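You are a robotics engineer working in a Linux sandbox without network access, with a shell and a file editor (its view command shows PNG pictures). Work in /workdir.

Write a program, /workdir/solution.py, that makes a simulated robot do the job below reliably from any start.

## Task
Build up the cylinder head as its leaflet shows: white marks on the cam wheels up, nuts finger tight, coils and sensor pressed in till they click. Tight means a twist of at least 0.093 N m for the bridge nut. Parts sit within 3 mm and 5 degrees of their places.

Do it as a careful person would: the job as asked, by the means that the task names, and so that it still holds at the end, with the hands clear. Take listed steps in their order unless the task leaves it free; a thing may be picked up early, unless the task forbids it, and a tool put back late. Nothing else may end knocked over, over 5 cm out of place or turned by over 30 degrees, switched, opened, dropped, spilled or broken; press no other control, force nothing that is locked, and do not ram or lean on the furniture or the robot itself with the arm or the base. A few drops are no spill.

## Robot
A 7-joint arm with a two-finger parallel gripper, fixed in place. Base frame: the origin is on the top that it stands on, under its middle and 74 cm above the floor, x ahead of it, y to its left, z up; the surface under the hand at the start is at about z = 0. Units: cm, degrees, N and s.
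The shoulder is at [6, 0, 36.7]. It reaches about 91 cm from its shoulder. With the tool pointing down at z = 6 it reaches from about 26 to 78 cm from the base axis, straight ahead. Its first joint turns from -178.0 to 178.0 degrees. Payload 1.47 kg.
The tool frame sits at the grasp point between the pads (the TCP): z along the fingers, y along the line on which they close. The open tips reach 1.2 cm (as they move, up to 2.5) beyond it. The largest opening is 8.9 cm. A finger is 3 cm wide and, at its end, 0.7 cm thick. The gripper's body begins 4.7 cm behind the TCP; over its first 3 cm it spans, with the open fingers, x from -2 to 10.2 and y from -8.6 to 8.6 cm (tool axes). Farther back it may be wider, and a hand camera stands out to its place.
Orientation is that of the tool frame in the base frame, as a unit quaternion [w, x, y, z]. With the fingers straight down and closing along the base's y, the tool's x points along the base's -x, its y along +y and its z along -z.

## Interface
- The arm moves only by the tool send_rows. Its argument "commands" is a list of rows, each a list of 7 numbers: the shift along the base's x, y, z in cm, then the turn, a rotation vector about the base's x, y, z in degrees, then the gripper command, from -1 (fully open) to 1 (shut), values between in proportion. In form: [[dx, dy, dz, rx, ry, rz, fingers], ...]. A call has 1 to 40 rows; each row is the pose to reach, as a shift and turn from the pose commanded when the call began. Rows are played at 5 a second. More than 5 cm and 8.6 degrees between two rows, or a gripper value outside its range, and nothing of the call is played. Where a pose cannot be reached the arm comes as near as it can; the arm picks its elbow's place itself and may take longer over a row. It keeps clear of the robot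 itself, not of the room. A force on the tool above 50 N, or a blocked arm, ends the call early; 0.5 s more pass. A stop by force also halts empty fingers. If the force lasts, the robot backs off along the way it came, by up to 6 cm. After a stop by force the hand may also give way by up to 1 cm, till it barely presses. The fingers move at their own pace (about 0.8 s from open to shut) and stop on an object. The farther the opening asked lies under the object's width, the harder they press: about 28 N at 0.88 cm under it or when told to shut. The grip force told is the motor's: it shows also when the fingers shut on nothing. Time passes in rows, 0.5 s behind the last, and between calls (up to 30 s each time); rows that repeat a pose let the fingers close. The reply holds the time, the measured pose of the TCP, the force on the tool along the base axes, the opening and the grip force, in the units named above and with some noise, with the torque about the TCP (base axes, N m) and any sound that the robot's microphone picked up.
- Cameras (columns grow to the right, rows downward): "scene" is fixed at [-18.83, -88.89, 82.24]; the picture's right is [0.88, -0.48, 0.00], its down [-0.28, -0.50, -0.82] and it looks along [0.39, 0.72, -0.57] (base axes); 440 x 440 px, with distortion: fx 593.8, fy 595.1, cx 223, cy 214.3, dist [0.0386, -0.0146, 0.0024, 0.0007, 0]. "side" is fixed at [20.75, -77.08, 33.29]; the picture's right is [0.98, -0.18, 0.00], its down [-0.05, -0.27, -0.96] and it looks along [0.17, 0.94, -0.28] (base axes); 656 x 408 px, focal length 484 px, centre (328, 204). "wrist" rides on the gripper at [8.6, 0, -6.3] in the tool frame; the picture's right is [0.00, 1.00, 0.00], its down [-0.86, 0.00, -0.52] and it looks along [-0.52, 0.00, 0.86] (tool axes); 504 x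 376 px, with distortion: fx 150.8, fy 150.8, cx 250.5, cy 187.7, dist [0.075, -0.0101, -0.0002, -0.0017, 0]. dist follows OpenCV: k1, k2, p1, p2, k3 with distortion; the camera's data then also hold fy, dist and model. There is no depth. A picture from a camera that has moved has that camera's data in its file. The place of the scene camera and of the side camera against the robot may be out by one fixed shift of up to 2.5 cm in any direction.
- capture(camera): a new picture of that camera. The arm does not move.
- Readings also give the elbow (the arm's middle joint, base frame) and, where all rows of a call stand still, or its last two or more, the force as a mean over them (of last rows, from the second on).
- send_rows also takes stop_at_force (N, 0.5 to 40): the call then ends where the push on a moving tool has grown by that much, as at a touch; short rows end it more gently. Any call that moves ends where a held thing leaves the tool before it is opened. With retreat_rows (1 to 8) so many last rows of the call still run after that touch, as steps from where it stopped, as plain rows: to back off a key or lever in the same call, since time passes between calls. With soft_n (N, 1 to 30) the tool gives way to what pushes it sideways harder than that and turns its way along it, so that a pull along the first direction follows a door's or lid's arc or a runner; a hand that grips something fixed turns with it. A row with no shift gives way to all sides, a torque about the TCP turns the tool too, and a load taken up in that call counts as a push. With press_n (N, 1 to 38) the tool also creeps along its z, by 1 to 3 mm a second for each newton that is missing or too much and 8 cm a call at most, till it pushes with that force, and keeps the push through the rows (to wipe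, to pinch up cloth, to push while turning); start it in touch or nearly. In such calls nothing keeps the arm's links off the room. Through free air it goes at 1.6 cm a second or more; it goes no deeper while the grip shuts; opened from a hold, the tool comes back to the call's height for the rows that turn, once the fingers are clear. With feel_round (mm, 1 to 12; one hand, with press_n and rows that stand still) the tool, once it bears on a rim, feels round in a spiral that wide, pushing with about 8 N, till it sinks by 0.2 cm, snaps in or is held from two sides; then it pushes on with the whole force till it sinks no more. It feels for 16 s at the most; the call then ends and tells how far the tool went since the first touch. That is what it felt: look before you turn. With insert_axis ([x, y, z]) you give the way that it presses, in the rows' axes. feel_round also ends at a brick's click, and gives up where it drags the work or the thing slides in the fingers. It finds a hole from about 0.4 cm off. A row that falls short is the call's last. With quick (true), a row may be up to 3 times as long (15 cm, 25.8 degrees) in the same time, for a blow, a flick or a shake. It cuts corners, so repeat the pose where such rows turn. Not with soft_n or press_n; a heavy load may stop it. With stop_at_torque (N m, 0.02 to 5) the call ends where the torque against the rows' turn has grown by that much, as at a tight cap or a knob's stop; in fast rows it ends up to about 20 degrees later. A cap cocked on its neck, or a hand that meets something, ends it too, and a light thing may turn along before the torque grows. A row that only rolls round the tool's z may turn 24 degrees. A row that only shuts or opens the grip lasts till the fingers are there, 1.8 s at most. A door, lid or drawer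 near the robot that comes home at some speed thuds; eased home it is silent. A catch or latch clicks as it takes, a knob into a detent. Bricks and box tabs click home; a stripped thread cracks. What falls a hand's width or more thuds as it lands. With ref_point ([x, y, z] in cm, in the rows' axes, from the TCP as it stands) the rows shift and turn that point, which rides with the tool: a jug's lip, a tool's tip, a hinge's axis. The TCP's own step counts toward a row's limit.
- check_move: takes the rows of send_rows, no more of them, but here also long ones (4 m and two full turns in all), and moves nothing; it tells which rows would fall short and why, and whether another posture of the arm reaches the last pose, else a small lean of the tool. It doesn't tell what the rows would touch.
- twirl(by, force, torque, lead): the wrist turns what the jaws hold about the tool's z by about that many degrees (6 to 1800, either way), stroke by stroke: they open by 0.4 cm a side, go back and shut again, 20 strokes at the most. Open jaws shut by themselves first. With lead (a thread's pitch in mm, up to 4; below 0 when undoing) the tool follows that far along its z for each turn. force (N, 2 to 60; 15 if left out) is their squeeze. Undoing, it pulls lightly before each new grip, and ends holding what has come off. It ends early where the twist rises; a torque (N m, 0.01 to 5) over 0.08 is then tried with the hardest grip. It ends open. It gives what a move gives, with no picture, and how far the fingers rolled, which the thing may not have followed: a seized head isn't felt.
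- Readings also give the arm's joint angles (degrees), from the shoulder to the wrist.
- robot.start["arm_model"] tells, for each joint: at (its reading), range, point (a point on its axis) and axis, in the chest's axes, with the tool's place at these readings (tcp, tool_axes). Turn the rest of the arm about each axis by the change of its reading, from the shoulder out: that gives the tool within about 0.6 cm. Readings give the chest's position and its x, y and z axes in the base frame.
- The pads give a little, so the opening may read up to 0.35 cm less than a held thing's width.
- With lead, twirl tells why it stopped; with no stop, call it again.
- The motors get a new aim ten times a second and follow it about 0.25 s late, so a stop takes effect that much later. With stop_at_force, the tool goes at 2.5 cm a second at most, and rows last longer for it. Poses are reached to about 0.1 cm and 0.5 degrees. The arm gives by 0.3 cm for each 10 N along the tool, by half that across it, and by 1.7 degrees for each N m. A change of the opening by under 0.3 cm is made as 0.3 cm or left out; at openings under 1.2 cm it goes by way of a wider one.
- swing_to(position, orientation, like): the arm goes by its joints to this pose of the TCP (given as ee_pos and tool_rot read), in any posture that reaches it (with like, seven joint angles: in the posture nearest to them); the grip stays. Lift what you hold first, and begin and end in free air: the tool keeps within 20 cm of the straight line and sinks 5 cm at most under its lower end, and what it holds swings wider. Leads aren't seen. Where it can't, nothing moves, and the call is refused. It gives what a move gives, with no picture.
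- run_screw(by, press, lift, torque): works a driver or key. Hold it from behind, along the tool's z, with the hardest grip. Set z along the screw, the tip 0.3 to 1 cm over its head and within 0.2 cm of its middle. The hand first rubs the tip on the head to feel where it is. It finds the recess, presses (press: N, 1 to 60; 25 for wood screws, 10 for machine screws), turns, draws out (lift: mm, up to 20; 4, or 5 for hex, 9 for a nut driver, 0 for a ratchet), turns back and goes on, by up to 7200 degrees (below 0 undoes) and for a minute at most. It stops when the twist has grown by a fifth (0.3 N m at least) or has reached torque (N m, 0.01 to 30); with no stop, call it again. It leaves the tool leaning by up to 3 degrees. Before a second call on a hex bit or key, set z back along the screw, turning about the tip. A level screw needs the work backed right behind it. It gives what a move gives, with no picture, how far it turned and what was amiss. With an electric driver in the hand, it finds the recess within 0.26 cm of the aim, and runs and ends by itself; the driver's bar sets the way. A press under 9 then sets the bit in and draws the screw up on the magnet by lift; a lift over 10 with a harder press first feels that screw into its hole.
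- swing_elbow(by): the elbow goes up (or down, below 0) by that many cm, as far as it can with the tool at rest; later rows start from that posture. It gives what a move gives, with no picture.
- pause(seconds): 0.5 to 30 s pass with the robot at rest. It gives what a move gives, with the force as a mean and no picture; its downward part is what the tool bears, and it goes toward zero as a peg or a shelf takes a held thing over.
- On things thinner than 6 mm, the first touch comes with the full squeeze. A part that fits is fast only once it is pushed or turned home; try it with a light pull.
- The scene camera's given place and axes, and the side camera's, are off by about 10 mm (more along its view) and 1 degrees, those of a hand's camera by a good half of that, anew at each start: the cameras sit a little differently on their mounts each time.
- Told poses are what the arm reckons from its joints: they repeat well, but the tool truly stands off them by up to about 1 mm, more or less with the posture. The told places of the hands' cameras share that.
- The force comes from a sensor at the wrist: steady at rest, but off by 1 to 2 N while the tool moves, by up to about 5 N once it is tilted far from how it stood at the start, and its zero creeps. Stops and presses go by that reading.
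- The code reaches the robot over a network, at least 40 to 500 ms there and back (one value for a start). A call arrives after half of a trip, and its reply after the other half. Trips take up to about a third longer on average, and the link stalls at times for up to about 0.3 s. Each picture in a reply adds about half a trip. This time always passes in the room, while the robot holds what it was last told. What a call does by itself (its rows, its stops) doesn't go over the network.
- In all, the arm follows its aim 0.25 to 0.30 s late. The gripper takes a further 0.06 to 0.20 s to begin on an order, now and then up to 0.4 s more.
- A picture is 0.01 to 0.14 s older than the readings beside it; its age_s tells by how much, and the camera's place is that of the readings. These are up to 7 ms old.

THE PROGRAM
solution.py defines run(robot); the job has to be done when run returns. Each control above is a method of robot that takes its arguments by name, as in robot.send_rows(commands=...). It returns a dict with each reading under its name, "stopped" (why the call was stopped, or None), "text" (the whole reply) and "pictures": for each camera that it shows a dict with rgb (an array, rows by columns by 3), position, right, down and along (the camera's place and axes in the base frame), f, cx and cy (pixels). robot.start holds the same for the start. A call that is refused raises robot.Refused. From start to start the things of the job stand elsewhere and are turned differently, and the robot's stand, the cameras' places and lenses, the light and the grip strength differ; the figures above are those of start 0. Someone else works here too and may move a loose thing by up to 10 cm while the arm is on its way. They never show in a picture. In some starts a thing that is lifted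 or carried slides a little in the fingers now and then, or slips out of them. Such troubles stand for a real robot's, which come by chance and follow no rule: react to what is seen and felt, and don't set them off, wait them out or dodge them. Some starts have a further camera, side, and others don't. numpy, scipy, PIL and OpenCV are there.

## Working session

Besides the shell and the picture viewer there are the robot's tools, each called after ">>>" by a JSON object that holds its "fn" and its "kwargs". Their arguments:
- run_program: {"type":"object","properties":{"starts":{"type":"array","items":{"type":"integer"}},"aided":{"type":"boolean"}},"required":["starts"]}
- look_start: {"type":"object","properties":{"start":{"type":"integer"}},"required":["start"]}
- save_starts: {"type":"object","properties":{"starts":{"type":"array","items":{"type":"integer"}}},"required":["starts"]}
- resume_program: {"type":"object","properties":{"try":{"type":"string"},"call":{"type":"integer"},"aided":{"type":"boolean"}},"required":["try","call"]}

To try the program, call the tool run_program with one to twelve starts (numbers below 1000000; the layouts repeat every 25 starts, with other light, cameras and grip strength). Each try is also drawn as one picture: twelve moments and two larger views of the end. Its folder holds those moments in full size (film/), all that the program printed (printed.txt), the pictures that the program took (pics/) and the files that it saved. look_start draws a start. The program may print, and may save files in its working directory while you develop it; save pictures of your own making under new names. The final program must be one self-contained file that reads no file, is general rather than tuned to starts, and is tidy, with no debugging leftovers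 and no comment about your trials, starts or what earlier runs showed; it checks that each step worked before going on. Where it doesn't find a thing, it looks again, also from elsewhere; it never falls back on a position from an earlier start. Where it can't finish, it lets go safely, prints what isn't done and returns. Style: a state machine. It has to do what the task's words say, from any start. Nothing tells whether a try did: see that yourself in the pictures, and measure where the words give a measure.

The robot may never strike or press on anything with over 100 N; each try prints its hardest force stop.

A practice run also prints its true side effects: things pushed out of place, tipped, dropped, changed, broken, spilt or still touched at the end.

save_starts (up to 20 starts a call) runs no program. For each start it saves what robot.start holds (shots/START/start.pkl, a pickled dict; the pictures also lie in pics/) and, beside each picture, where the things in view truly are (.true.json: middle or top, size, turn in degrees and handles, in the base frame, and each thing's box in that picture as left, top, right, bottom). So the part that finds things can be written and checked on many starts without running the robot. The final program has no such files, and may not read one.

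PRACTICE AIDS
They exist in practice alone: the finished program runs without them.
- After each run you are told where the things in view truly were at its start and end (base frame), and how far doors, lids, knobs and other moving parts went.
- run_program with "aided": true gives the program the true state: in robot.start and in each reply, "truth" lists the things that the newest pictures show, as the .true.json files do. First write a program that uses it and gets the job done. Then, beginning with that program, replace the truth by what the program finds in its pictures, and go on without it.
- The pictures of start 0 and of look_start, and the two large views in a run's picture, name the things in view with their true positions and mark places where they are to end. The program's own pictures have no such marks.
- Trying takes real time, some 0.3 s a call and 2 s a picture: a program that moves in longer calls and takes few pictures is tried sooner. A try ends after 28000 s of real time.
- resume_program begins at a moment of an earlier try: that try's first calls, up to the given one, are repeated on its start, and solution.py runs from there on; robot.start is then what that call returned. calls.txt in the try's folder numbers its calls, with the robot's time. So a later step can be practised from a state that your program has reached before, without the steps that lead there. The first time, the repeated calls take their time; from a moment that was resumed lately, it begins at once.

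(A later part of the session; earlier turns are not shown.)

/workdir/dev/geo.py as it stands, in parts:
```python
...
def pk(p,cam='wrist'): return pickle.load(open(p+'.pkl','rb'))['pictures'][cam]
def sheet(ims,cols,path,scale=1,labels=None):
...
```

View /workdir/v/a.png

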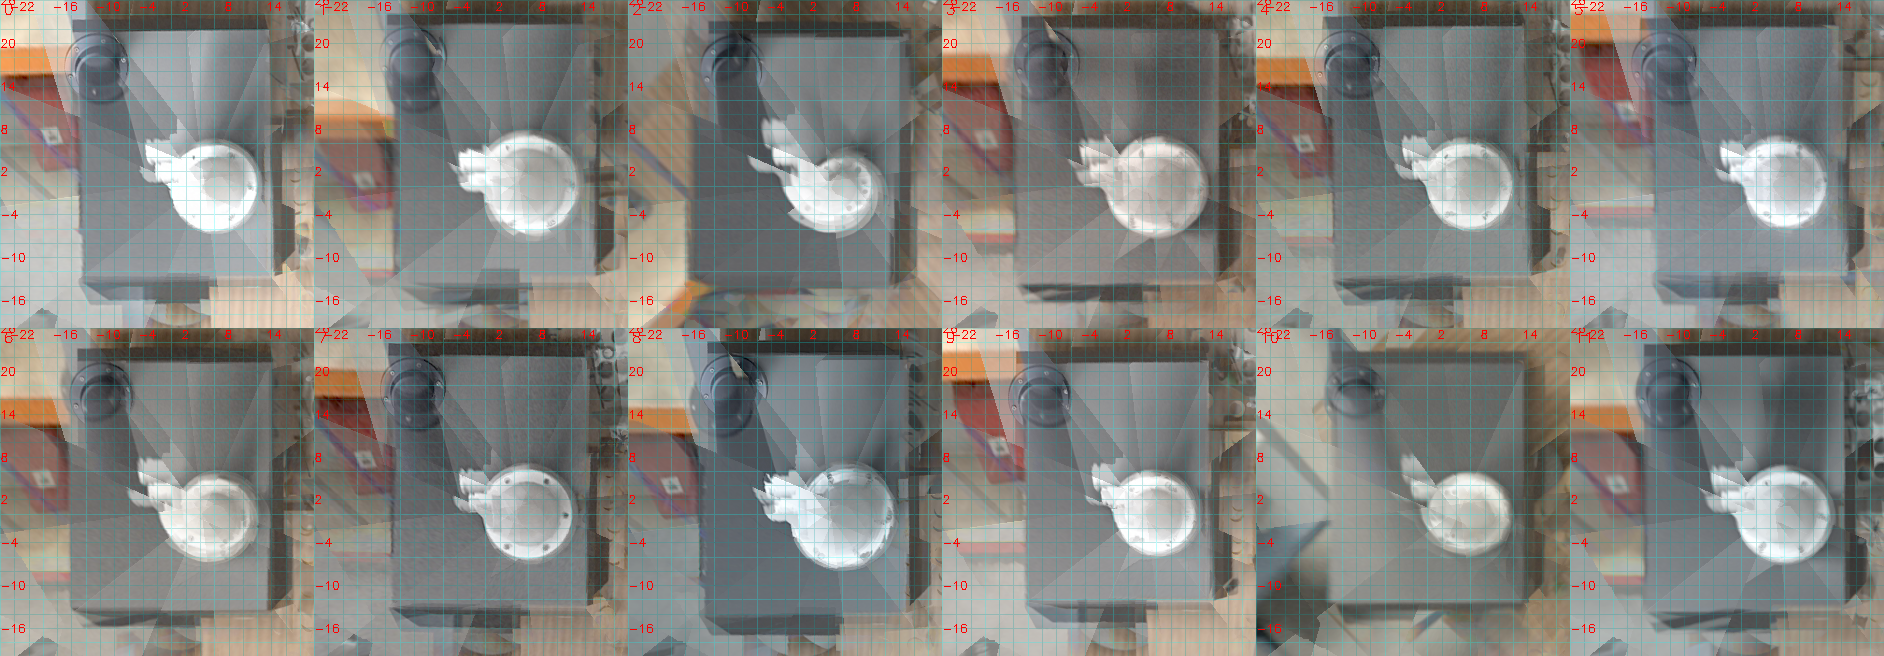

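```bash
cd /workdir && cat build.sh && wc -l src/*.py dev/*.py && cat src/00_head.py src/10_geometry.py src/20_robot.py
```

```text
#!/bin/bash
# build.sh [extra dev file]  -> solution.py
cd /workdir; cat src/*.py > core.py; cat core.py $@ > solution.py; python3 -m py_compile solution.py && wc -l solution.py
   18 src/00_head.py
  168 src/10_geometry.py
  129 src/20_robot.py
   28 dev/ba.py
   19 dev/e1.py
   19 dev/e2.py
    8 dev/e3.py
   50 dev/geo.py
   22 dev/mos.py
   65 dev/xlib.py
  526 total
"""Builds up a cylinder head as its leaflet shows.

The job is a state machine (see Job). It surveys the bench with the wrist camera, measures the head and
the camera's mounting, and then fits the parts in the leaflet's order. Each part is looked at again before
it is gripped, is checked in the fingers and at its seat, and is set down and gripped anew where the first
grip does not allow fitting it. Units: cm, degrees, N.
"""
import heapq
import itertools
from dataclasses import dataclass, field
from enum import Enum, auto
from functools import lru_cache

import cv2
import numpy as np
from scipy.spatial.transform import Rotation

X, Y, Z = np.eye(3)


# ---------------------------------------------------------------------------------------------------------
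# Poses (4 x 4 matrices, or stacks of them) and solids
# ---------------------------------------------------------------------------------------------------------

def shift(x=0.0, y=0.0, z=0.0):
    x, y, z = np.broadcast_arrays(x, y, z)
    pose = np.tile(np.eye(4), x.shape + (1, 1))
    pose[..., :3, 3] = np.stack([x, y, z], -1)
    return pose


def turn(axis, degrees=1.0):
    """A turn about an axis through the origin; the axis's length scales the angle."""
    vector = np.radians(degrees)[..., None] * np.asarray(axis, float)
    pose = np.tile(np.eye(4), vector.shape[:-1] + (1, 1))
    pose[..., :3, :3] = Rotation.from_rotvec(vector.reshape(-1, 3)).as_matrix().reshape(pose[..., :3, :3].shape)
    return pose


def inverse(pose):
    return np.linalg.inv(pose)


def apply(pose, points):
    return np.asarray(points, float) @ np.swapaxes(pose[..., :3, :3], -1, -2) + (
        pose[..., None, :3, 3] if np.ndim(points) > 1 else pose[..., :3, 3])


def moved(pose, offset):
    """The pose shifted along the base axes."""
    return shift(*np.moveaxis(np.asarray(offset, float), -1, 0)) @ pose


def turn_between(start, end):
    """Rotation vector, in degrees about the base axes, that leads from one pose to the other."""
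    return Rotation.from_matrix(end[..., :3, :3] @ np.swapaxes(start[..., :3, :3], -1, -2)).as_rotvec(degrees=True)


def blend(start, end, shares):
    """Poses on the straight way between two poses."""
    shares = np.asarray(shares, float)
    poses = turn(turn_between(start, end), shares) @ start
    poses[..., :3, 3] = start[:3, 3] + shares[..., None] * (end[:3, 3] - start[:3, 3])
    return poses


def length(vectors):
    return np.linalg.norm(vectors, axis=-1)


def unit(vectors):
    return vectors / np.maximum(length(vectors), 1e-9)[..., None]


def wrap(degrees, period=360.0):
    return (degrees + period / 2) % period - period / 2


def heading(vector):
    return np.degrees(np.arctan2(vector[..., 1], vector[..., 0]))


def angle_between(a, b):
    return np.degrees(np.arccos(np.clip(np.sum(unit(a) * unit(b), -1), -1, 1)))


def spread(low, high, step):
    """Evenly spaced values from low to high, at most a step apart."""
    if high - low < 1e-6:
        return np.array([(low + high) / 2])
    return np.linspace(low, high, int(np.ceil((high - low) / step - 1e-6)) + 1)


def product(*axes):
    """All combinations of the given values, as one flat array for each axis."""
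    return [values.ravel() for values in np.meshgrid(*axes, indexing="ij")]


@dataclass
class Solid:
    """A box, or a cylinder round its own z axis, centred on its pose."""
    pose: np.ndarray
    half: np.ndarray
    round: bool = False

    def at(self, pose):
        return Solid(pose @ self.pose, self.half, self.round)

    def grown(self, margin):
        return Solid(self.pose, self.half + margin, self.round)

    def local(self, points):
        return (points - self.pose[:3, 3]) @ self.pose[:3, :3]

    def distance(self, points):
        """Signed distance of the points from the surface."""
        local = np.abs(self.local(points))
        if self.round:
            over = [np.hypot(local[..., 0], local[..., 1]) - self.half[0], local[..., 2] - self.half[2]]
        else:
            over = [local[..., k] - self.half[k] for k in range(3)]
        return np.sqrt(sum(np.maximum(o, 0) ** 2 for o in over)) + np.minimum(np.maximum.reduce(over), 0)

    def hides(self, eye, points):
        """Whether the solid lies between the eye and each point."""
        start, way = self.local(eye), (points - eye) @ self.pose[:3, :3] + 1e-9
        ends = np.stack([(-self.half - start) / way, (self.half - start) / way])
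        enter, leave = ends.min(0).max(-1), ends.max(0).min(-1)
        if self.round:
            a, b = np.sum(way[:, :2] ** 2, -1), way[:, :2] @ start[:2]
            root = np.sqrt(np.maximum(b * b - a * (start[:2] @ start[:2] - self.half[0] ** 2), 0))
            enter, leave = np.maximum(enter, (-b - root) / a), np.minimum(leave, (-b + root) / a)
        return (enter < leave) & (enter < 1) & (leave > 0)

    def outline(self, step=1.0):
        """Points on the edges."""
        if self.round:
            angle, z = product(np.radians(np.arange(0, 360, 20)), spread(-self.half[2], self.half[2], 3 * step))
            return apply(self.pose, np.stack([self.half[0] * np.cos(angle), self.half[0] * np.sin(angle), z], -1))
        edges = [np.stack(product(*[spread(-h, h, step) if k == axis else (-h, h) for k, h in enumerate(self.half)]), -1)
                 for axis in range(3)]
        return apply(self.pose, np.concatenate(edges))

    def balls(self, largest=1.5):
        """Rows of (x, y, z, radius): balls that line the solid from within."""
        radius = min(self.half.min(), largest)
        inner = self.half - radius
        if self.round:
            count = max(1, int(np.ceil(2 * np.pi * inner[0] / (1.2 * radius))))
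            angle, z = product(np.arange(count) * 2 * np.pi / count, spread(-inner[2], inner[2], 1.2 * radius))
            centres = np.stack([inner[0] * np.cos(angle), inner[0] * np.sin(angle), z], -1)
        else:
            centres = np.stack(product(*[spread(-h, h, 1.4 * radius) for h in inner]), -1)
            centres = centres[(np.abs(centres) > inner - 1e-6).any(-1)]
        return np.c_[apply(self.pose, centres), np.full(len(centres), radius)]


def box(xs, ys, zs):
    spans = np.array([xs, ys, zs], float)
    return Solid(shift(*spans.mean(1)), np.abs(spans[:, 1] - spans[:, 0]) / 2)


def cylinder(radius, zs, x=0.0, y=0.0):
    return Solid(shift(x, y, np.mean(zs)), np.array([radius, radius, abs(zs[1] - zs[0]) / 2]), True)


def balls_of(solids):
    return np.concatenate([solid.balls() for solid in solids])


def clearance(centres, radii, solids, enough=6.0):
    """For each set of balls (last but one axis), the least gap to the solids; gaps over `enough` are cut off."""
    flat = centres.reshape(-1, 3)
    radii = np.broadcast_to(radii, centres.shape[:-1]).ravel()
    gaps = np.full(len(flat), float(enough))
    reach = enough + radii.max()
    low, high = flat.min(0) - reach, flat.max(0) + reach
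    for solid in solids:
        middle, extent = solid.pose[:3, 3], np.abs(solid.pose[:3, :3]) @ solid.half
        if (middle + extent < low).any() or (middle - extent > high).any():
            continue
        near = np.flatnonzero(np.abs(flat[:, 2] - middle[2]) < extent[2] + reach)
        for axis in (0, 1):
            near = near[np.abs(flat[near, axis] - middle[axis]) < extent[axis] + reach]
        gaps[near] = np.minimum(gaps[near], solid.distance(flat[near]) - radii[near])
    return gaps.reshape(centres.shape[:-1]).min(-1)


# ---------------------------------------------------------------------------------------------------------
# The robot's shape and kinematics
# ---------------------------------------------------------------------------------------------------------

SHOULDER = np.array([6.0, 0.0, 36.7])
UPPER_ARM = np.array([5.25, 0.0, 29.3])
FOREARM = np.array([-7.75, 0.0, 34.25])
WRIST_TO_TCP = np.array([-7.6, 0.0, 24.68])
JOINT_AXES = (Z, Y, Z, Y, Z, Y, Z)
JOINT_LIMITS = np.array([[-175, 175], [-116, 118], [-175, 175], [-3, 181], [-175, 175], [-95, 178], [-175, 175]])
FULL_GAP = 8.9
POINTING_DOWN = turn(X, 180.0)
CAMERA_MOUNT = shift(8.6, 0, -6.3) @ turn(Y, -31.1) @ turn(Z, 90.0)

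BENCH = box((-150, 150), (-150, 150), (-5, 0))
STAND = [box((-13.6, 13.6), (-13.1, 22.1), (7, 10)), cylinder(11.6, (0, 7)), cylinder(3.2, (10, 150), -10, 17),
         cylinder(6.4, (10, 11), 6), cylinder(4.7, (10, 42), 6)]

# Balls (x, y, z, radius) on the links, by the number of the joint that carries them.
LINK_BALLS = {
    1: [(0, 0, 0, 5.6), (0, 5, 0, 5.6), (0, 9, 0, 5.4)],
    2: [(0, 9, 5, 5), (0, 7, 10, 5), (0, 3, 14, 5), (0, 0, 19, 4.8), (2, 0, 24, 5)],
    4: [(0, 0, 0, 5.4), (0, 5, 0, 5.4), (0, 8, 0, 5), (-3, 7, 4, 4.8), (-7, 4, 8, 4.8), (-7.75, 0, 13, 4.4),
        (-7.75, 0, 18, 4.4)],
    5: [(0, 0, -11, 4.2), (0, -3, -7, 4.2), (0, -5, -3, 4), (0, -5, 0, 4)],
    6: [(0, 0, 0, 4.2), (-4, 0, 0, 4), (-7.6, 0, -0.5, 4), (-7.6, 0, 3, 4), (-7.6, 0, 6.5, 4)],
}


def tip_reach(gap):
    """How far the finger tips stand beyond the TCP at this opening."""
    return float(np.interp(gap, [0, 0.9, 1.8, 3.1, 4.5, 5.6, 6.7, 7.8, 8.9],
                           [2.45, 2.5, 2.53, 2.48, 2.38, 2.2, 1.96, 1.65, 1.23]))


@lru_cache(maxsize=None)
def finger_solids(gap):
    tip, face = tip_reach(gap), gap / 2
    elbow_y, elbow_z = np.interp(gap, [0, 2.2, 8.9], [4.5, 5.3, 7.8]), np.interp(gap, [0, 2.2, 8.9], [-4.9, -5.3, -7.5])
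    link = np.array([0, elbow_y - face - 1.2, elbow_z - tip + 4.8])
    one = [box((-1.55, 1.55), (face, face + 0.7), (tip - 4.3, tip)),
           box((-1.0, 1.0), (face + 0.3, face + 1.3), (tip - 4.3, tip - 1.3)),
           box((-1.3, 1.3), (face, face + 1.9), (tip - 5.6, tip - 4.0)),
           box((-1.1, 1.1), (-0.6, length(link) + 0.9), (-0.8, 0.8)).at(
               shift(0, face + 1.2, tip - 4.8) @ turn(X, np.degrees(np.arctan2(link[2], link[1]))))]
    return one + [solid.at(turn(Z, 180.0)) for solid in one]


PALM = [box((-2.6, 2.6), (-5.3, 5.3), (-10, -4.7)), box((-3.7, 3.7), (-5.3, 5.3), (-16.3, -9.5)),
        box((-5.8, -3.0), (-1.4, 1.4), (-12.7, -8.1))]
CAMERA_BODY = [box((-1.8, 1.8), (-1.6, 1.6), (-2.9, 0.3)).at(CAMERA_MOUNT),
               box((0, 6.5), (-0.6, 0.6), (-0.6, 0.6)).at(shift(3.3, 0, -12.9) @ turn(Y, -37.0))]


@lru_cache(maxsize=None)
def finger_balls(gap):
    """Balls on the two finger tips and balls on the rest of the hand, in the tool frame."""
    fingers = balls_of(finger_solids(gap))
    tips = fingers[:, 2] > tip_reach(gap) - 3.0
    return fingers[tips], np.concatenate([fingers[~tips], balls_of(PALM + CAMERA_BODY)])


def link_frames(joints):
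    """The frames behind each of the seven joints; the last one is the tool's."""
    offsets = (SHOULDER, 0 * X, 0 * X, UPPER_ARM, FOREARM, 0 * X, WRIST_TO_TCP)
    frames, frame = [], np.eye(4)
    for k in range(7):
        frame = frame @ shift(*offsets[k]) @ turn(JOINT_AXES[k], joints[..., k] + (180.0 if k == 6 else 0.0))
        frames.append(frame)
    return frames


def tool_pose(joints):
    return link_frames(np.asarray(joints, float))[-1]


def postures(tools, rolls):
    """All joint solutions for the tool poses (n) at the given angles of the last joint (m), as (n, 4 m, 7).

    Solutions that do not exist are NaN.
    """
    hand = tools[:, None, :3, :3] @ turn(Z, 180.0 - rolls)[:, :3, :3]
    reach = tools[:, None, :3, 3] - hand @ WRIST_TO_TCP - SHOULDER
    upper, fore = length(UPPER_ARM), length(FOREARM)
    stretched = np.arctan2(UPPER_ARM[0], UPPER_ARM[2]) - np.arctan2(FOREARM[0], FOREARM[2])
    seen = np.einsum("nmij,nmi->nmj", hand, reach)
    found = []
    with np.errstate(invalid="ignore"):
        q4 = stretched + np.arccos((length(reach) ** 2 - upper ** 2 - fore ** 2) / (2 * upper * fore))
        along = UPPER_ARM[0] * np.sin(q4) + UPPER_ARM[2] * np.cos(q4) + FOREARM[2]
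        opening = np.arccos(along / np.hypot(seen[..., 0], seen[..., 2]))
        for side in (1, -1):
            q6 = side * opening - np.arctan2(seen[..., 0], seen[..., 2])
            q5 = np.pi - np.arctan2(seen[..., 1], np.cos(q6) * seen[..., 0] + np.sin(q6) * seen[..., 2])
            c4, s4, c5, s5, c6, s6 = (f(q) for q in (q4, q5, q6) for f in (np.cos, np.sin))
            up = np.stack([c6 * c5 * -s4 - s6 * c4, s5 * s4, s6 * c5 * -s4 + c6 * c4], -1)
            across = np.stack([c6 * s5, c5, s6 * s5], -1)
            up, across = (np.einsum("nmij,nmj->nmi", hand, vector) for vector in (up, across))
            q1, q2 = np.arctan2(up[..., 1], up[..., 0]), np.arccos(np.clip(up[..., 2], -1, 1))
            q3 = np.arctan2(across[..., 2], -np.cross(across, up)[..., 2])
            for a, b, c in ((q1, q2, q3), (q1 + np.pi, -q2, q3 + np.pi)):
                found.append(np.stack([a, b, c, q4, q5, q6, np.radians(rolls) + 0 * q4], -1))
    joints = np.degrees(np.concatenate(found, 1))
    joints[..., [0, 2, 4, 5]] = wrap(joints[..., [0, 2, 4, 5]])
    return joints


def limit_margin(joints):
    return np.minimum(joints - JOINT_LIMITS[:, 0], JOINT_LIMITS[:, 1] - joints).min(-1)


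def posture_cost(joints):
    """Low for postures with the elbow up and room left in each joint; infinite for impossible ones."""
    margin = limit_margin(joints)
    swivel = np.abs(np.sin(np.radians(joints[..., 1])) * np.sin(np.radians(joints[..., 2])))
    cost = (np.abs(joints[..., 2]) / 150 + 1.5 * swivel + np.abs(joints[..., 4]) / 150
            + np.maximum(12 - margin, 0) / 8 + np.maximum(np.abs(joints[..., 6]) - 130, 0) / 60
            + np.maximum(55 - joints[..., 3], 0) / 15)
    return np.where((margin > 2) & (joints[..., 3] > 33), cost, np.inf)


def arm_balls(joints):
    """Centres (..., n, 3) and radii (n) of the balls on the links, and the joint that carries each."""
    frames = link_frames(joints)
    centres = [apply(frames[k - 1], np.array(balls)[:, :3]) for k, balls in LINK_BALLS.items()]
    radii, carriers = np.array([(ball[3], k) for k, balls in LINK_BALLS.items() for ball in balls]).T
    return np.concatenate(centres, -2), radii, carriers
```

View /workdir/start0/pics/000_scene.png

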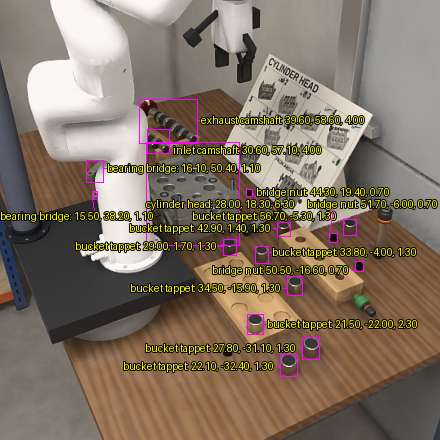

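```bash
cd /workdir && cat dev/geo.py dev/ba.py dev/mos.py dev/xlib.py dev/e3.py; ls runs runs/004_start0 runs/006_start0 shots/0 shots/0/pics v
```

```text
import numpy as np, cv2, json, pickle
from scipy.spatial.transform import Rotation as Rot
def loadpic(p):
    c=json.load(open(p+'.json')); c={k:(np.array(v) if isinstance(v,list) else v) for k,v in c.items()}
    c['rgb']=cv2.imread(p+'.png')[:,:,::-1].copy(); return c
def KD(c):
    return np.array([[c['f'],0,c['cx']],[0,c.get('fy',c['f']),c['cy']],[0,0,1.]]), np.array(c.get('dist',[0,0,0,0,0]),float)
def Rc(c): return np.array([c['right'],c['down'],c['along']],float)
def proj(c,P):
    K,D=KD(c); Q=(np.atleast_2d(P)-c['position'])@Rc(c).T
    return cv2.projectPoints(Q.reshape(-1,1,3),np.zeros(3),np.zeros(3),K,D)[0].reshape(-1,2)
def ray(c,uv):
    K,D=KD(c); n=cv2.undistortPointsIter(np.array(uv,float).reshape(-1,1,2),K,D,None,None,(3,50,1e-9)).reshape(-1,2)
    d=np.c_[n,np.ones(len(n))]@Rc(c); return d/np.linalg.norm(d,axis=1)[:,None]
def onz(c,uv,z):
    d=ray(c,uv); return c['position']+d*((z-c['position'][2])/d[:,2])[:,None]
def tri(cs,uvs):
    A=np.zeros((3,3));b=np.zeros(3)
    for c,uv in zip(cs,uvs):
        d=ray(c,uv)[0];M=np.eye(3)-np.outer(d,d);A+=M;b+=M@c['position']
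    return np.linalg.solve(A,b)
from PIL import Image, ImageDraw
def pk(p,cam='wrist'): return pickle.load(open(p+'.pkl','rb'))['pictures'][cam]
def sheet(ims,cols,path,scale=1,labels=None):
    ims=[cv2.resize(i,None,fx=scale,fy=scale,interpolation=cv2.INTER_CUBIC) if scale!=1 else i for i in ims]
    h=max(i.shape[0] for i in ims);w=max(i.shape[1] for i in ims);rows=-(-len(ims)//cols)
    W=np.zeros((rows*h,cols*w,3),np.uint8)
    for k,i in enumerate(ims):
        if i.ndim==2: i=np.dstack([i]*3)
        i=np.ascontiguousarray(i).copy()
        if labels is not None: cv2.putText(i,str(labels[k]),(3,14),0,0.5,(255,0,0),1)
        W[k//cols*h:k//cols*h+i.shape[0],k%cols*w:k%cols*w+i.shape[1]]=i
    Image.fromarray(W).save(path)
def rectify(c,o,u,v,w,h,res):
    a,b=np.meshgrid(np.arange(int(w/res))*res,np.arange(int(h/res))*res)
    P=np.array(o)+a[...,None]*np.array(u)+b[...,None]*np.array(v)
    uv=proj(c,P.reshape(-1,3)).reshape(*a.shape,2).astype(np.float32)
    return cv2.remap(c['rgb'],uv[...,0],uv[...,1],cv2.INTER_CUBIC)
def grid(im,x0,y0,res,step=1,lab=2,sx=1,sy=1):
    im=im.copy();ov=im.copy();h,w=im.shape[:2]
    for k in range(-200,200):
        u=int(round((k*step-x0)*sx/res)); v=int(round((k*step-y0)*sy/res))
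        if 0<=u<w: cv2.line(ov,(u,0),(u,h),(0,255,255) if k%lab==0 else (0,160,160),1)
        if 0<=v<h: cv2.line(ov,(0,v),(w,v),(0,255,255) if k%lab==0 else (0,160,160),1)
    im=cv2.addWeighted(im,0.75,ov,0.25,0)
    for k in range(-200,200,lab):
        u=int(round((k*step-x0)*sx/res)); v=int(round((k*step-y0)*sy/res))
        if 0<=u<w: cv2.putText(im,f'{k*step:g}',(u-5,10),0,0.38,(255,0,0),1)
        if 0<=v<h: cv2.putText(im,f'{k*step:g}',(0,v+4),0,0.38,(255,0,0),1)
    return im
from geo import *
from scipy.optimize import least_squares
import itertools
def fix(c,x):
    c=dict(c); R=Rc(c); u,_,vt=np.linalg.svd(R); R=u@vt
    c['position']=c['position']+R.T@x[:3]; R=Rot.from_rotvec(np.radians(x[3:6])).as_matrix().T@R
    c['right'],c['down'],c['along']=R; return c
def handmask():
    m=np.full((376,504),255,np.uint8)
    cv2.fillPoly(m,[np.array([[160,212],[200,212],[200,300],[190,330],[310,330],[300,300],[300,212],[340,212],[400,280],[504,345],[504,376],[0,376],[0,345],[105,280]])],0); return m
def calib(cs):
    sift=cv2.SIFT_create(contrastThreshold=0.015); F=[]
    for c in cs:
        g=cv2.cvtColor(c['rgb'],cv2.COLOR_RGB2GRAY); k,d=sift.detectAndCompute(g,handmask()); F.append((np.array([p.pt for p in k])-0.25,d))
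    M=[]
    for i,j in itertools.combinations(range(len(cs)),2):
        if np.linalg.norm(cs[i]['position']-cs[j]['position'])<3: continue
        m=cv2.BFMatcher().knnMatch(F[i][1],F[j][1],k=2); m=[a for a,b in m if a.distance<0.7*b.distance]
        if len(m)>3: M.append((i,j,F[i][0][[a.queryIdx for a in m]],F[j][0][[a.trainIdx for a in m]]))
    def res(x):
        C=[fix(c,x) for c in cs]; out=[]
        for i,j,a,b in M:
            da,db=ray(C[i],a),ray(C[j],b); t=C[j]['position']-C[i]['position']; t/=np.linalg.norm(t)
            e=np.cross(da,db)@t; n=np.sqrt(np.sum(np.cross(da,t)**2,1)+np.sum(np.cross(db,t)**2,1)); out.append(150*e/n)
        return np.concatenate(out)
    x=np.zeros(6)
    for s in (3,1,0.4): x=least_squares(res,x,loss='cauchy',f_scale=s,diff_step=None,x_scale=1.0).x
    r=res(x); print(len(r),np.median(abs(r)),np.median(abs(res(x*0))),x); return x
from ba import *
def mosaic(cs,z,x0=-25,y0=-85,w=125,h=175,res=0.2,mode='near'):
    a,b=np.meshgrid(x0+np.arange(int(w/res))*res,y0+np.arange(int(h/res))*res,indexing='ij')
    P=np.dstack([a,b,np.full_like(a,z)]).reshape(-1,3); best=np.full(a.shape,1e9); out=np.zeros(a.shape+(3,),np.uint8)
    for c in cs:
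        Q=(P-c['position'])@Rc(c).T; n=Q[:,:2]/np.maximum(Q[:,2:],1e-3); r2=(n**2).sum(1); k=c['dist']
        uv=(n*(1+k[0]*r2+k[1]*r2*r2)[:,None]*c['f']+[c['cx'],c['cy']]); uv[(r2>5)|(Q[:,2]<1)]=-10
        uv=uv.reshape(*a.shape,2).astype(np.float32)
        m=cv2.remap(handmask(),uv[...,0],uv[...,1],cv2.INTER_LINEAR)>250
        im=cv2.remap(c['rgb'],uv[...,0],uv[...,1],cv2.INTER_CUBIC)
        d=np.hypot(a-c['position'][0],b-c['position'][1]); s=m&(d<best); best[s]=d[s]; out[s]=im[s]
    return out
import warnings; warnings.simplefilter('ignore')
EX=np.array([1.,0,0]);EY=np.array([0,1.,0]);EZ=np.array([0,0,1.])
def med(cs,o,X,Y,w,h,res):
    A=[]
    for c in cs:
        a,b=np.meshgrid(np.arange(int(w/res))*res,np.arange(int(h/res))*res); P=np.array(o)+a[...,None]*X+b[...,None]*Y
        Q=(P-c['position'])@Rc(c).T; ok=(Q[...,2]>1)&((Q[...,0]**2+Q[...,1]**2)<5*Q[...,2]**2)
        im=rectify(c,o,X,Y,w,h,res).astype(np.float32); d=dict(c); d['rgb']=handmask(); m=rectify(d,o,X,Y,w,h,res)
        im[(m<250)|~ok]=np.nan; A.append(im)
    return np.nan_to_num(np.nanmedian(A,0)).astype(np.uint8)
import numpy as np, pickle, os
from scipy.spatial.transform import Rotation as Rot
def q2R(q): return Rot.from_quat([q[1],q[2],q[3],q[0]]).as_matrix()
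def R2q(R):
    q=Rot.from_matrix(R).as_quat(); return [float(q[3]),float(q[0]),float(q[1]),float(q[2])]
def rot(ax,deg): 
    ax=np.array(ax,float); return Rot.from_rotvec(ax/np.linalg.norm(ax)*np.radians(deg)).as_matrix()
DOWN=np.diag([-1.,1,-1])
def down(yaw=0,pitch=0): return rot([0,0,1],yaw)@rot([0,1,0],-pitch)@DOWN
class X:
    def __init__(s,robot):
        s.r=robot; s.g=-1; s.last=robot.start; s.n=0
    @property
    def p(s): return np.array(s.last['ee_pos'],float)
    @property
    def R(s): return q2R(s.last['tool_rot'])
    def go(s,p=None,R=None,g=None,step=4.,astep=8.,hold=1,**kw):
        p=s.p if p is None else np.array(p,float); R=s.R if R is None else R
        if g is not None: s.g=g
        d=p-s.p; w=np.degrees(Rot.from_matrix(R@s.R.T).as_rotvec())
        n=int(max(1,np.ceil(np.linalg.norm(d)/step),np.ceil(np.linalg.norm(w)/astep)))
        rows=[[*map(float,d*(i+1)/n),*map(float,w*(i+1)/n),s.g] for i in range(n)]
        rows+= [rows[-1]]*hold
        s.last=s.r.send_rows(commands=rows,**kw)
        s.show('go'); return s.last
    def show(s,tag):
        l=s.last
        print(tag,l['time_s'],l['ee_pos'],l['tool_rot'],'F',l['ft_force'],'T',l['torque'],'gap',l['finger_gap'],l['grip_force'],l['joint angles'],l['stopped'],list(l.get('pictures',{})))
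    def snap(s,name,cam='wrist'):
        r=s.r.capture(camera=cam); 
        pickle.dump(r,open(f'{name}.pkl','wb')); return r
class Kin:
    def __init__(s,start):
        m=start['arm_model']; C=np.array(start['chest axes'],float); o=np.array(start['chest position'],float)
        s.at=np.array(m['at']); s.P=np.array(m['point'])@C+o; s.A=np.array(m['axis'])@C; s.A/=np.linalg.norm(s.A,axis=1)[:,None]
        s.tcp=np.array(m['tcp'])@C+o; s.T=(np.array(m['tool_axes'])@C).T; s.lim=np.array(m['range'])
    def fk(s,q):
        q=np.atleast_2d(q); n=len(q); R=np.tile(np.eye(3),(n,1,1)); t=np.zeros((n,3)); Ps=[];As=[]
        for j in range(7):
            Ps.append(R@s.P[j]+t); As.append(R@s.A[j])
            Rj=Rot.from_rotvec(np.radians(q[:,j]-s.at[j])[:,None]*s.A[j]).as_matrix()
            R=R@Rj; t=Ps[-1]-R@s.P[j]
        return R@s.tcp+t,R@s.T,np.stack(Ps,1),np.stack(As,1)
    def ik(s,p,R,q0,it=80):
        q=np.array(q0,float)[None]; pref=q.copy()
        for i in range(it):
            a,B,P,A=s.fk(q)
            e=np.r_[(p-a[0])/20,Rot.from_matrix(R@B[0].T).as_rotvec()]
            J=np.r_[np.cross(A[0],a[0]-P[0]).T/20,A[0].T]
            Ji=J.T@np.linalg.inv(J@J.T+1e-3*np.eye(6))
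            dq=Ji@e
            if i<it-20: dq+=(np.eye(7)-Ji@J)@(-0.2*np.radians(q[0])*np.array([0,0,1,0,0.3,0,0]))
            dq*=min(1,0.3/np.abs(dq).max()); q=np.clip(q+np.degrees(dq),s.lim[:,0]+3,s.lim[:,1]-3)
        return q[0],np.linalg.norm(e)
def swing(x,K,p,R,q7=None):
    p=np.array(p,float); az=np.degrees(np.arctan2(p[1],p[0]-6)); best=None
    for s7 in ([-120,0,120] if q7 is None else [q7]):
        for s5,s6 in ((0,60),(60,20),(-60,20)):
            q,e=K.ik(p,R,[az,10,0,110,s5,s6,s7])
            c=e*1e4+abs(q[2])+0.3*abs(q[4])+0.1*abs(q[6]-x.last['joint angles'][6])
            if best is None or c<best[0]: best=(c,q)
    q=best[1]
    try:
        x.last=x.r.swing_to(position=[float(v) for v in p],orientation=R2q(R),like=[float(v) for v in q]); x.show(f'swing {np.round(q,1)}')
    except x.r.Refused as e: print('REFUSED',p,e)
def run(robot):
    x=X(robot); K=Kin(robot.start); x.show=lambda t:None
    x.go([*x.p[:2],max(36,x.p[2])])
    out=[]
    for az in (-105,-75,-45,-15,15,45,75,105):
        a=np.radians(az); p=[6+43*np.cos(a),43*np.sin(a),34]
        swing(x,K,p,down(az-90),q7=-90); out.append(robot.capture(camera='wrist')['pictures']['wrist'])
    pickle.dump(out,open('survey.pkl','wb'))
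runs:
003_start0
004_start0
005_start1
005_start2
006_start0
006_start1
006_start10
006_start11
006_start2
006_start3
006_start4
006_start5
006_start6
006_start7
006_start8
006_start9

runs/004_start0:
calls.txt
film
film.png
grip0.pkl
grip1.pkl
grip2.pkl
grip3.pkl
grip4.pkl
grip5.pkl
gripw0.pkl
gripw1.pkl
gripw2.pkl
gripw3.pkl
gripw4.pkl
gripw5.pkl
head0.pkl
head1.pkl
head10.pkl
head11.pkl
head12.pkl
head13.pkl
head14.pkl
head2.pkl
head3.pkl
head4.pkl
head5.pkl
head6.pkl
head7.pkl
head8.pkl
head9.pkl
headr0.pkl
headr1.pkl
headr10.pkl
headr11.pkl
headr12.pkl
headr13.pkl
headr14.pkl
headr2.pkl
headr3.pkl
headr4.pkl
headr5.pkl
headr6.pkl
headr7.pkl
headr8.pkl
headr9.pkl
part0.pkl
part1.pkl
part10.pkl
part2.pkl
part3.pkl
part4.pkl
part5.pkl
part6.pkl
part7.pkl
part8.pkl
part9.pkl
partr0.pkl
partr1.pkl
partr10.pkl
partr2.pkl
partr3.pkl
partr4.pkl
partr5.pkl
partr6.pkl
partr7.pkl
partr8.pkl
partr9.pkl
pics
printed.txt
solution.py

runs/006_start0:
calls.txt
film
film.png
pics
printed.txt
solution.py
survey.pkl

shots/0:
pics
start.pkl

shots/0/pics:
000_scene.json
000_scene.png
000_scene.true.json
000_side.json
000_side.png
000_side.true.json
000_wrist.json
000_wrist.png
000_wrist.true.json

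v:
a.png
b.png
s0_scene.png
s0_side.png
s0_wrist.png
side0.png
side1.png
side2.png
wrist0.png
wrist1.png
wrist2.png
```

```bash
cd /workdir && python3 -c "
import json
d=json.load(open('shots/0/pics/000_scene.true.json')) if __import__('os').path.exists('shots/0/pics/000_scene.true.json') else None
print(json.dumps(d)[:3000])
"; cat dev/e2.py
```

```text
{"time_s": 0.0, "things": [{"name": "cylinder head", "centre": [28.0, 18.3, 6.3], "size": [25.4, 19.2, 12.5], "yaw": -90.0, "tilt": 0, "foot_top_z": [0.0, 12.5], "box": [146, 142, 239, 245]}, {"name": "bucket tappet", "centre": [42.9, 1.4, 1.3], "size": [2.8, 2.8, 2.6], "yaw": 63.0, "tilt": 0, "foot_top_z": [0.0, 2.6], "box": [277, 222, 290, 236]}, {"name": "bucket tappet", "centre": [27.8, -31.1, 1.3], "size": [2.8, 2.8, 2.6], "yaw": 45.0, "tilt": 0, "foot_top_z": [0.0, 2.6], "box": [302, 337, 319, 359]}, {"name": "bucket tappet", "centre": [21.5, -22.0, 2.3], "size": [2.8, 2.8, 2.6], "yaw": 42.0, "tilt": 0, "foot_top_z": [1.0, 3.6], "box": [247, 314, 263, 334]}, {"name": "bucket tappet", "centre": [34.5, -15.9, 1.3], "size": [2.8, 2.8, 2.6], "yaw": -17.0, "tilt": 0, "foot_top_z": [0.0, 2.6], "box": [287, 276, 302, 295]}, {"name": "bucket tappet", "centre": [33.8, -4.0, 1.3], "size": [2.8, 2.8, 2.6], "yaw": -166.0, "tilt": 0, "foot_top_z": [0.0, 2.6], "box": [255, 246, 268, 263]}, {"name": "bucket tappet", "centre": [29.0, 1.7, 1.3], "size": [2.8, 2.8, 2.6], "yaw": 43.0, "tilt": 0, "foot_top_z": [0.0, 2.6], "box": [223, 239, 236, 255]}, {"name": "bucket tappet", "centre": [22.1, -32.4, 1.3], "size": [2.8, 2.8, 2.6], "yaw": -42.0, "tilt": 0, "foot_top_z": [0.0, 2.6], "box": [280, 354, 297, 376]}, {"name": "bucket tappet", "centre": [56.7, -5.3, 1.3], "size": [2.8, 2.8, 2.6], "yaw": 19.0, "tilt": 0, "foot_top_z": [0.0,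 2.6], "box": [343, 219, 356, 235]}, {"name": "inlet camshaft", "centre": [30.6, 57.1, 4.0], "size": [25.6, 6.3, 6.3], "yaw": -81.0, "tilt": 1, "foot_top_z": [0.8, 7.2], "box": [147, 129, 169, 153]}, {"name": "exhaust camshaft", "centre": [39.6, 58.6, 4.0], "size": [25.6, 6.3, 6.3], "yaw": -81.0, "tilt": 1, "foot_top_z": [0.8, 7.2], "box": [139, 99, 197, 143]}, {"name": "bearing bridge", "centre": [16.1, 50.4, 1.1], "size": [2.0, 15.2, 2.1], "yaw": 133.0, "tilt": 0, "foot_top_z": [0.0, 2.1], "box": [86, 160, 103, 182]}, {"name": "bearing bridge", "centre": [15.5, 38.2, 1.1], "size": [2.0, 15.2, 2.1], "yaw": -67.0, "tilt": 0, "foot_top_z": [0.0, 2.1], "box": [92, 191, 97, 199]}, {"name": "bridge nut", "centre": [44.3, 19.4, 0.7], "size": [1.6, 1.6, 1.3], "yaw": -124.0, "tilt": 0, "foot_top_z": [0.0, 1.3], "box": [246, 189, 252, 196]}, {"name": "bridge nut", "centre": [50.5, -16.6, 0.7], "size": [1.6, 1.6, 1.3], "yaw": -129.0, "tilt": 0, "foot_top_z": [0.0, 1.3], "box": [355, 261, 363, 271]}, {"name": "bridge nut", "centre": [51.7, -6.0, 0.7], "size": [1.6, 1.6, 1.3], "yaw": -33.0, "tilt": 0, "foot_top_z": [0.0, 1.3], "box": [329, 233, 337, 242]}]}
import time
def run(robot):
    x=X(robot); K=Kin(robot.start); t0=time.time()
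    for i,(yaw,g) in enumerate([(180,-1),(180,1),(90,-1),(90,0),(90,0.5),(90,1)]):
        swing(x,K,[28,-45,18],down(yaw-10)); x.go(g=g,hold=4); x.snap(f'grip{i}','side'); x.snap(f'gripw{i}')
    print('t',time.time()-t0)
    for g in [-1,-0.5,0,0.3,0.6,0.8,1]:
        x.go([36,-36,5],g=g,hold=4); x.go([36,-36,3]); x.go([36,-36,0],step=0.15,stop_at_force=2)
        x.last=robot.pause(seconds=0.5); x.show('touch')
    print('t',time.time()-t0)
    x.go([36,-36,30],g=-1)
    k=0
    for yaw,pitch,p in [(180,0,[24,18,22]),(180,20,[22,18,18]),(180,-15,[28,18,19]),(135,0,[28,15,19]),(90,0,[28,22,19]),(90,-25,[28,14,19]),(45,0,[31,22,19]),(-45,0,[31,16,19]),(-90,0,[28,15,19]),(-90,-25,[28,22,19]),(-135,0,[26,16,19]),(90,20,[28,2,19]),(-90,20,[28,36,19]),(180,0,[24,8,16]),(180,0,[24,28,16])]:
        swing(x,K,p,down(yaw,pitch)); x.last=robot.pause(seconds=0.5); x.snap(f'head{k}'); pickle.dump(x.last,open(f'headr{k}.pkl','wb')); k+=1
    print('t',time.time()-t0)
    k=0
    for yaw,pitch,p in [(180,0,[28,57,14]),(180,0,[27,66,12]),(90,0,[31,60,14]),(90,30,[31,40,18]),(180,0,[14,44,12]),(90,0,[16,44,12]),(90,0,[42,-20,18]),(180,0,[40,-26,9]),(90,0,[43,-28,9]),(180,0,[40,-12,12]),(180,0,[24,-14,12])]:
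        x.go(x.p*[1,1,0]+[0,0,max(20,x.p[2])]);swing(x,K,[p[0],p[1],max(20,p[2])],down(yaw,pitch)); x.go(p); x.snap(f'part{k}'); pickle.dump(x.last,open(f'partr{k}.pkl','wb')); k+=1
    print('t',time.time()-t0)
```

```bash
cd /workdir && cat > /tmp/a.py <<'E'
import sys; sys.path.insert(0,'dev')
from geo import *
ims=[pk(f'runs/004_start0/head{k}')['rgb'] for k in (0,4,8,11)]
sheet(ims,2,'v/a.png',1.6)
ims=[pk(f'runs/004_start0/part{k}')['rgb'] for k in (2,5,7,9)]
sheet(ims,2,'v/b.png',1.6)
E
python3 /tmp/a.py; ls runs/003_start0
```

```text
calls.txt
film
film.png
leaf0.pkl
leaf1.pkl
leaf2.pkl
leaf3.pkl
leaf4.pkl
leaf5.pkl
leaf6.pkl
leaf7.pkl
leaf8.pkl
leaf9.pkl
pics
printed.txt
solution.py
top0.pkl
top1.pkl
top10.pkl
top2.pkl
top3.pkl
top4.pkl
top5.pkl
top6.pkl
top7.pkl
top8.pkl
top9.pkl
```

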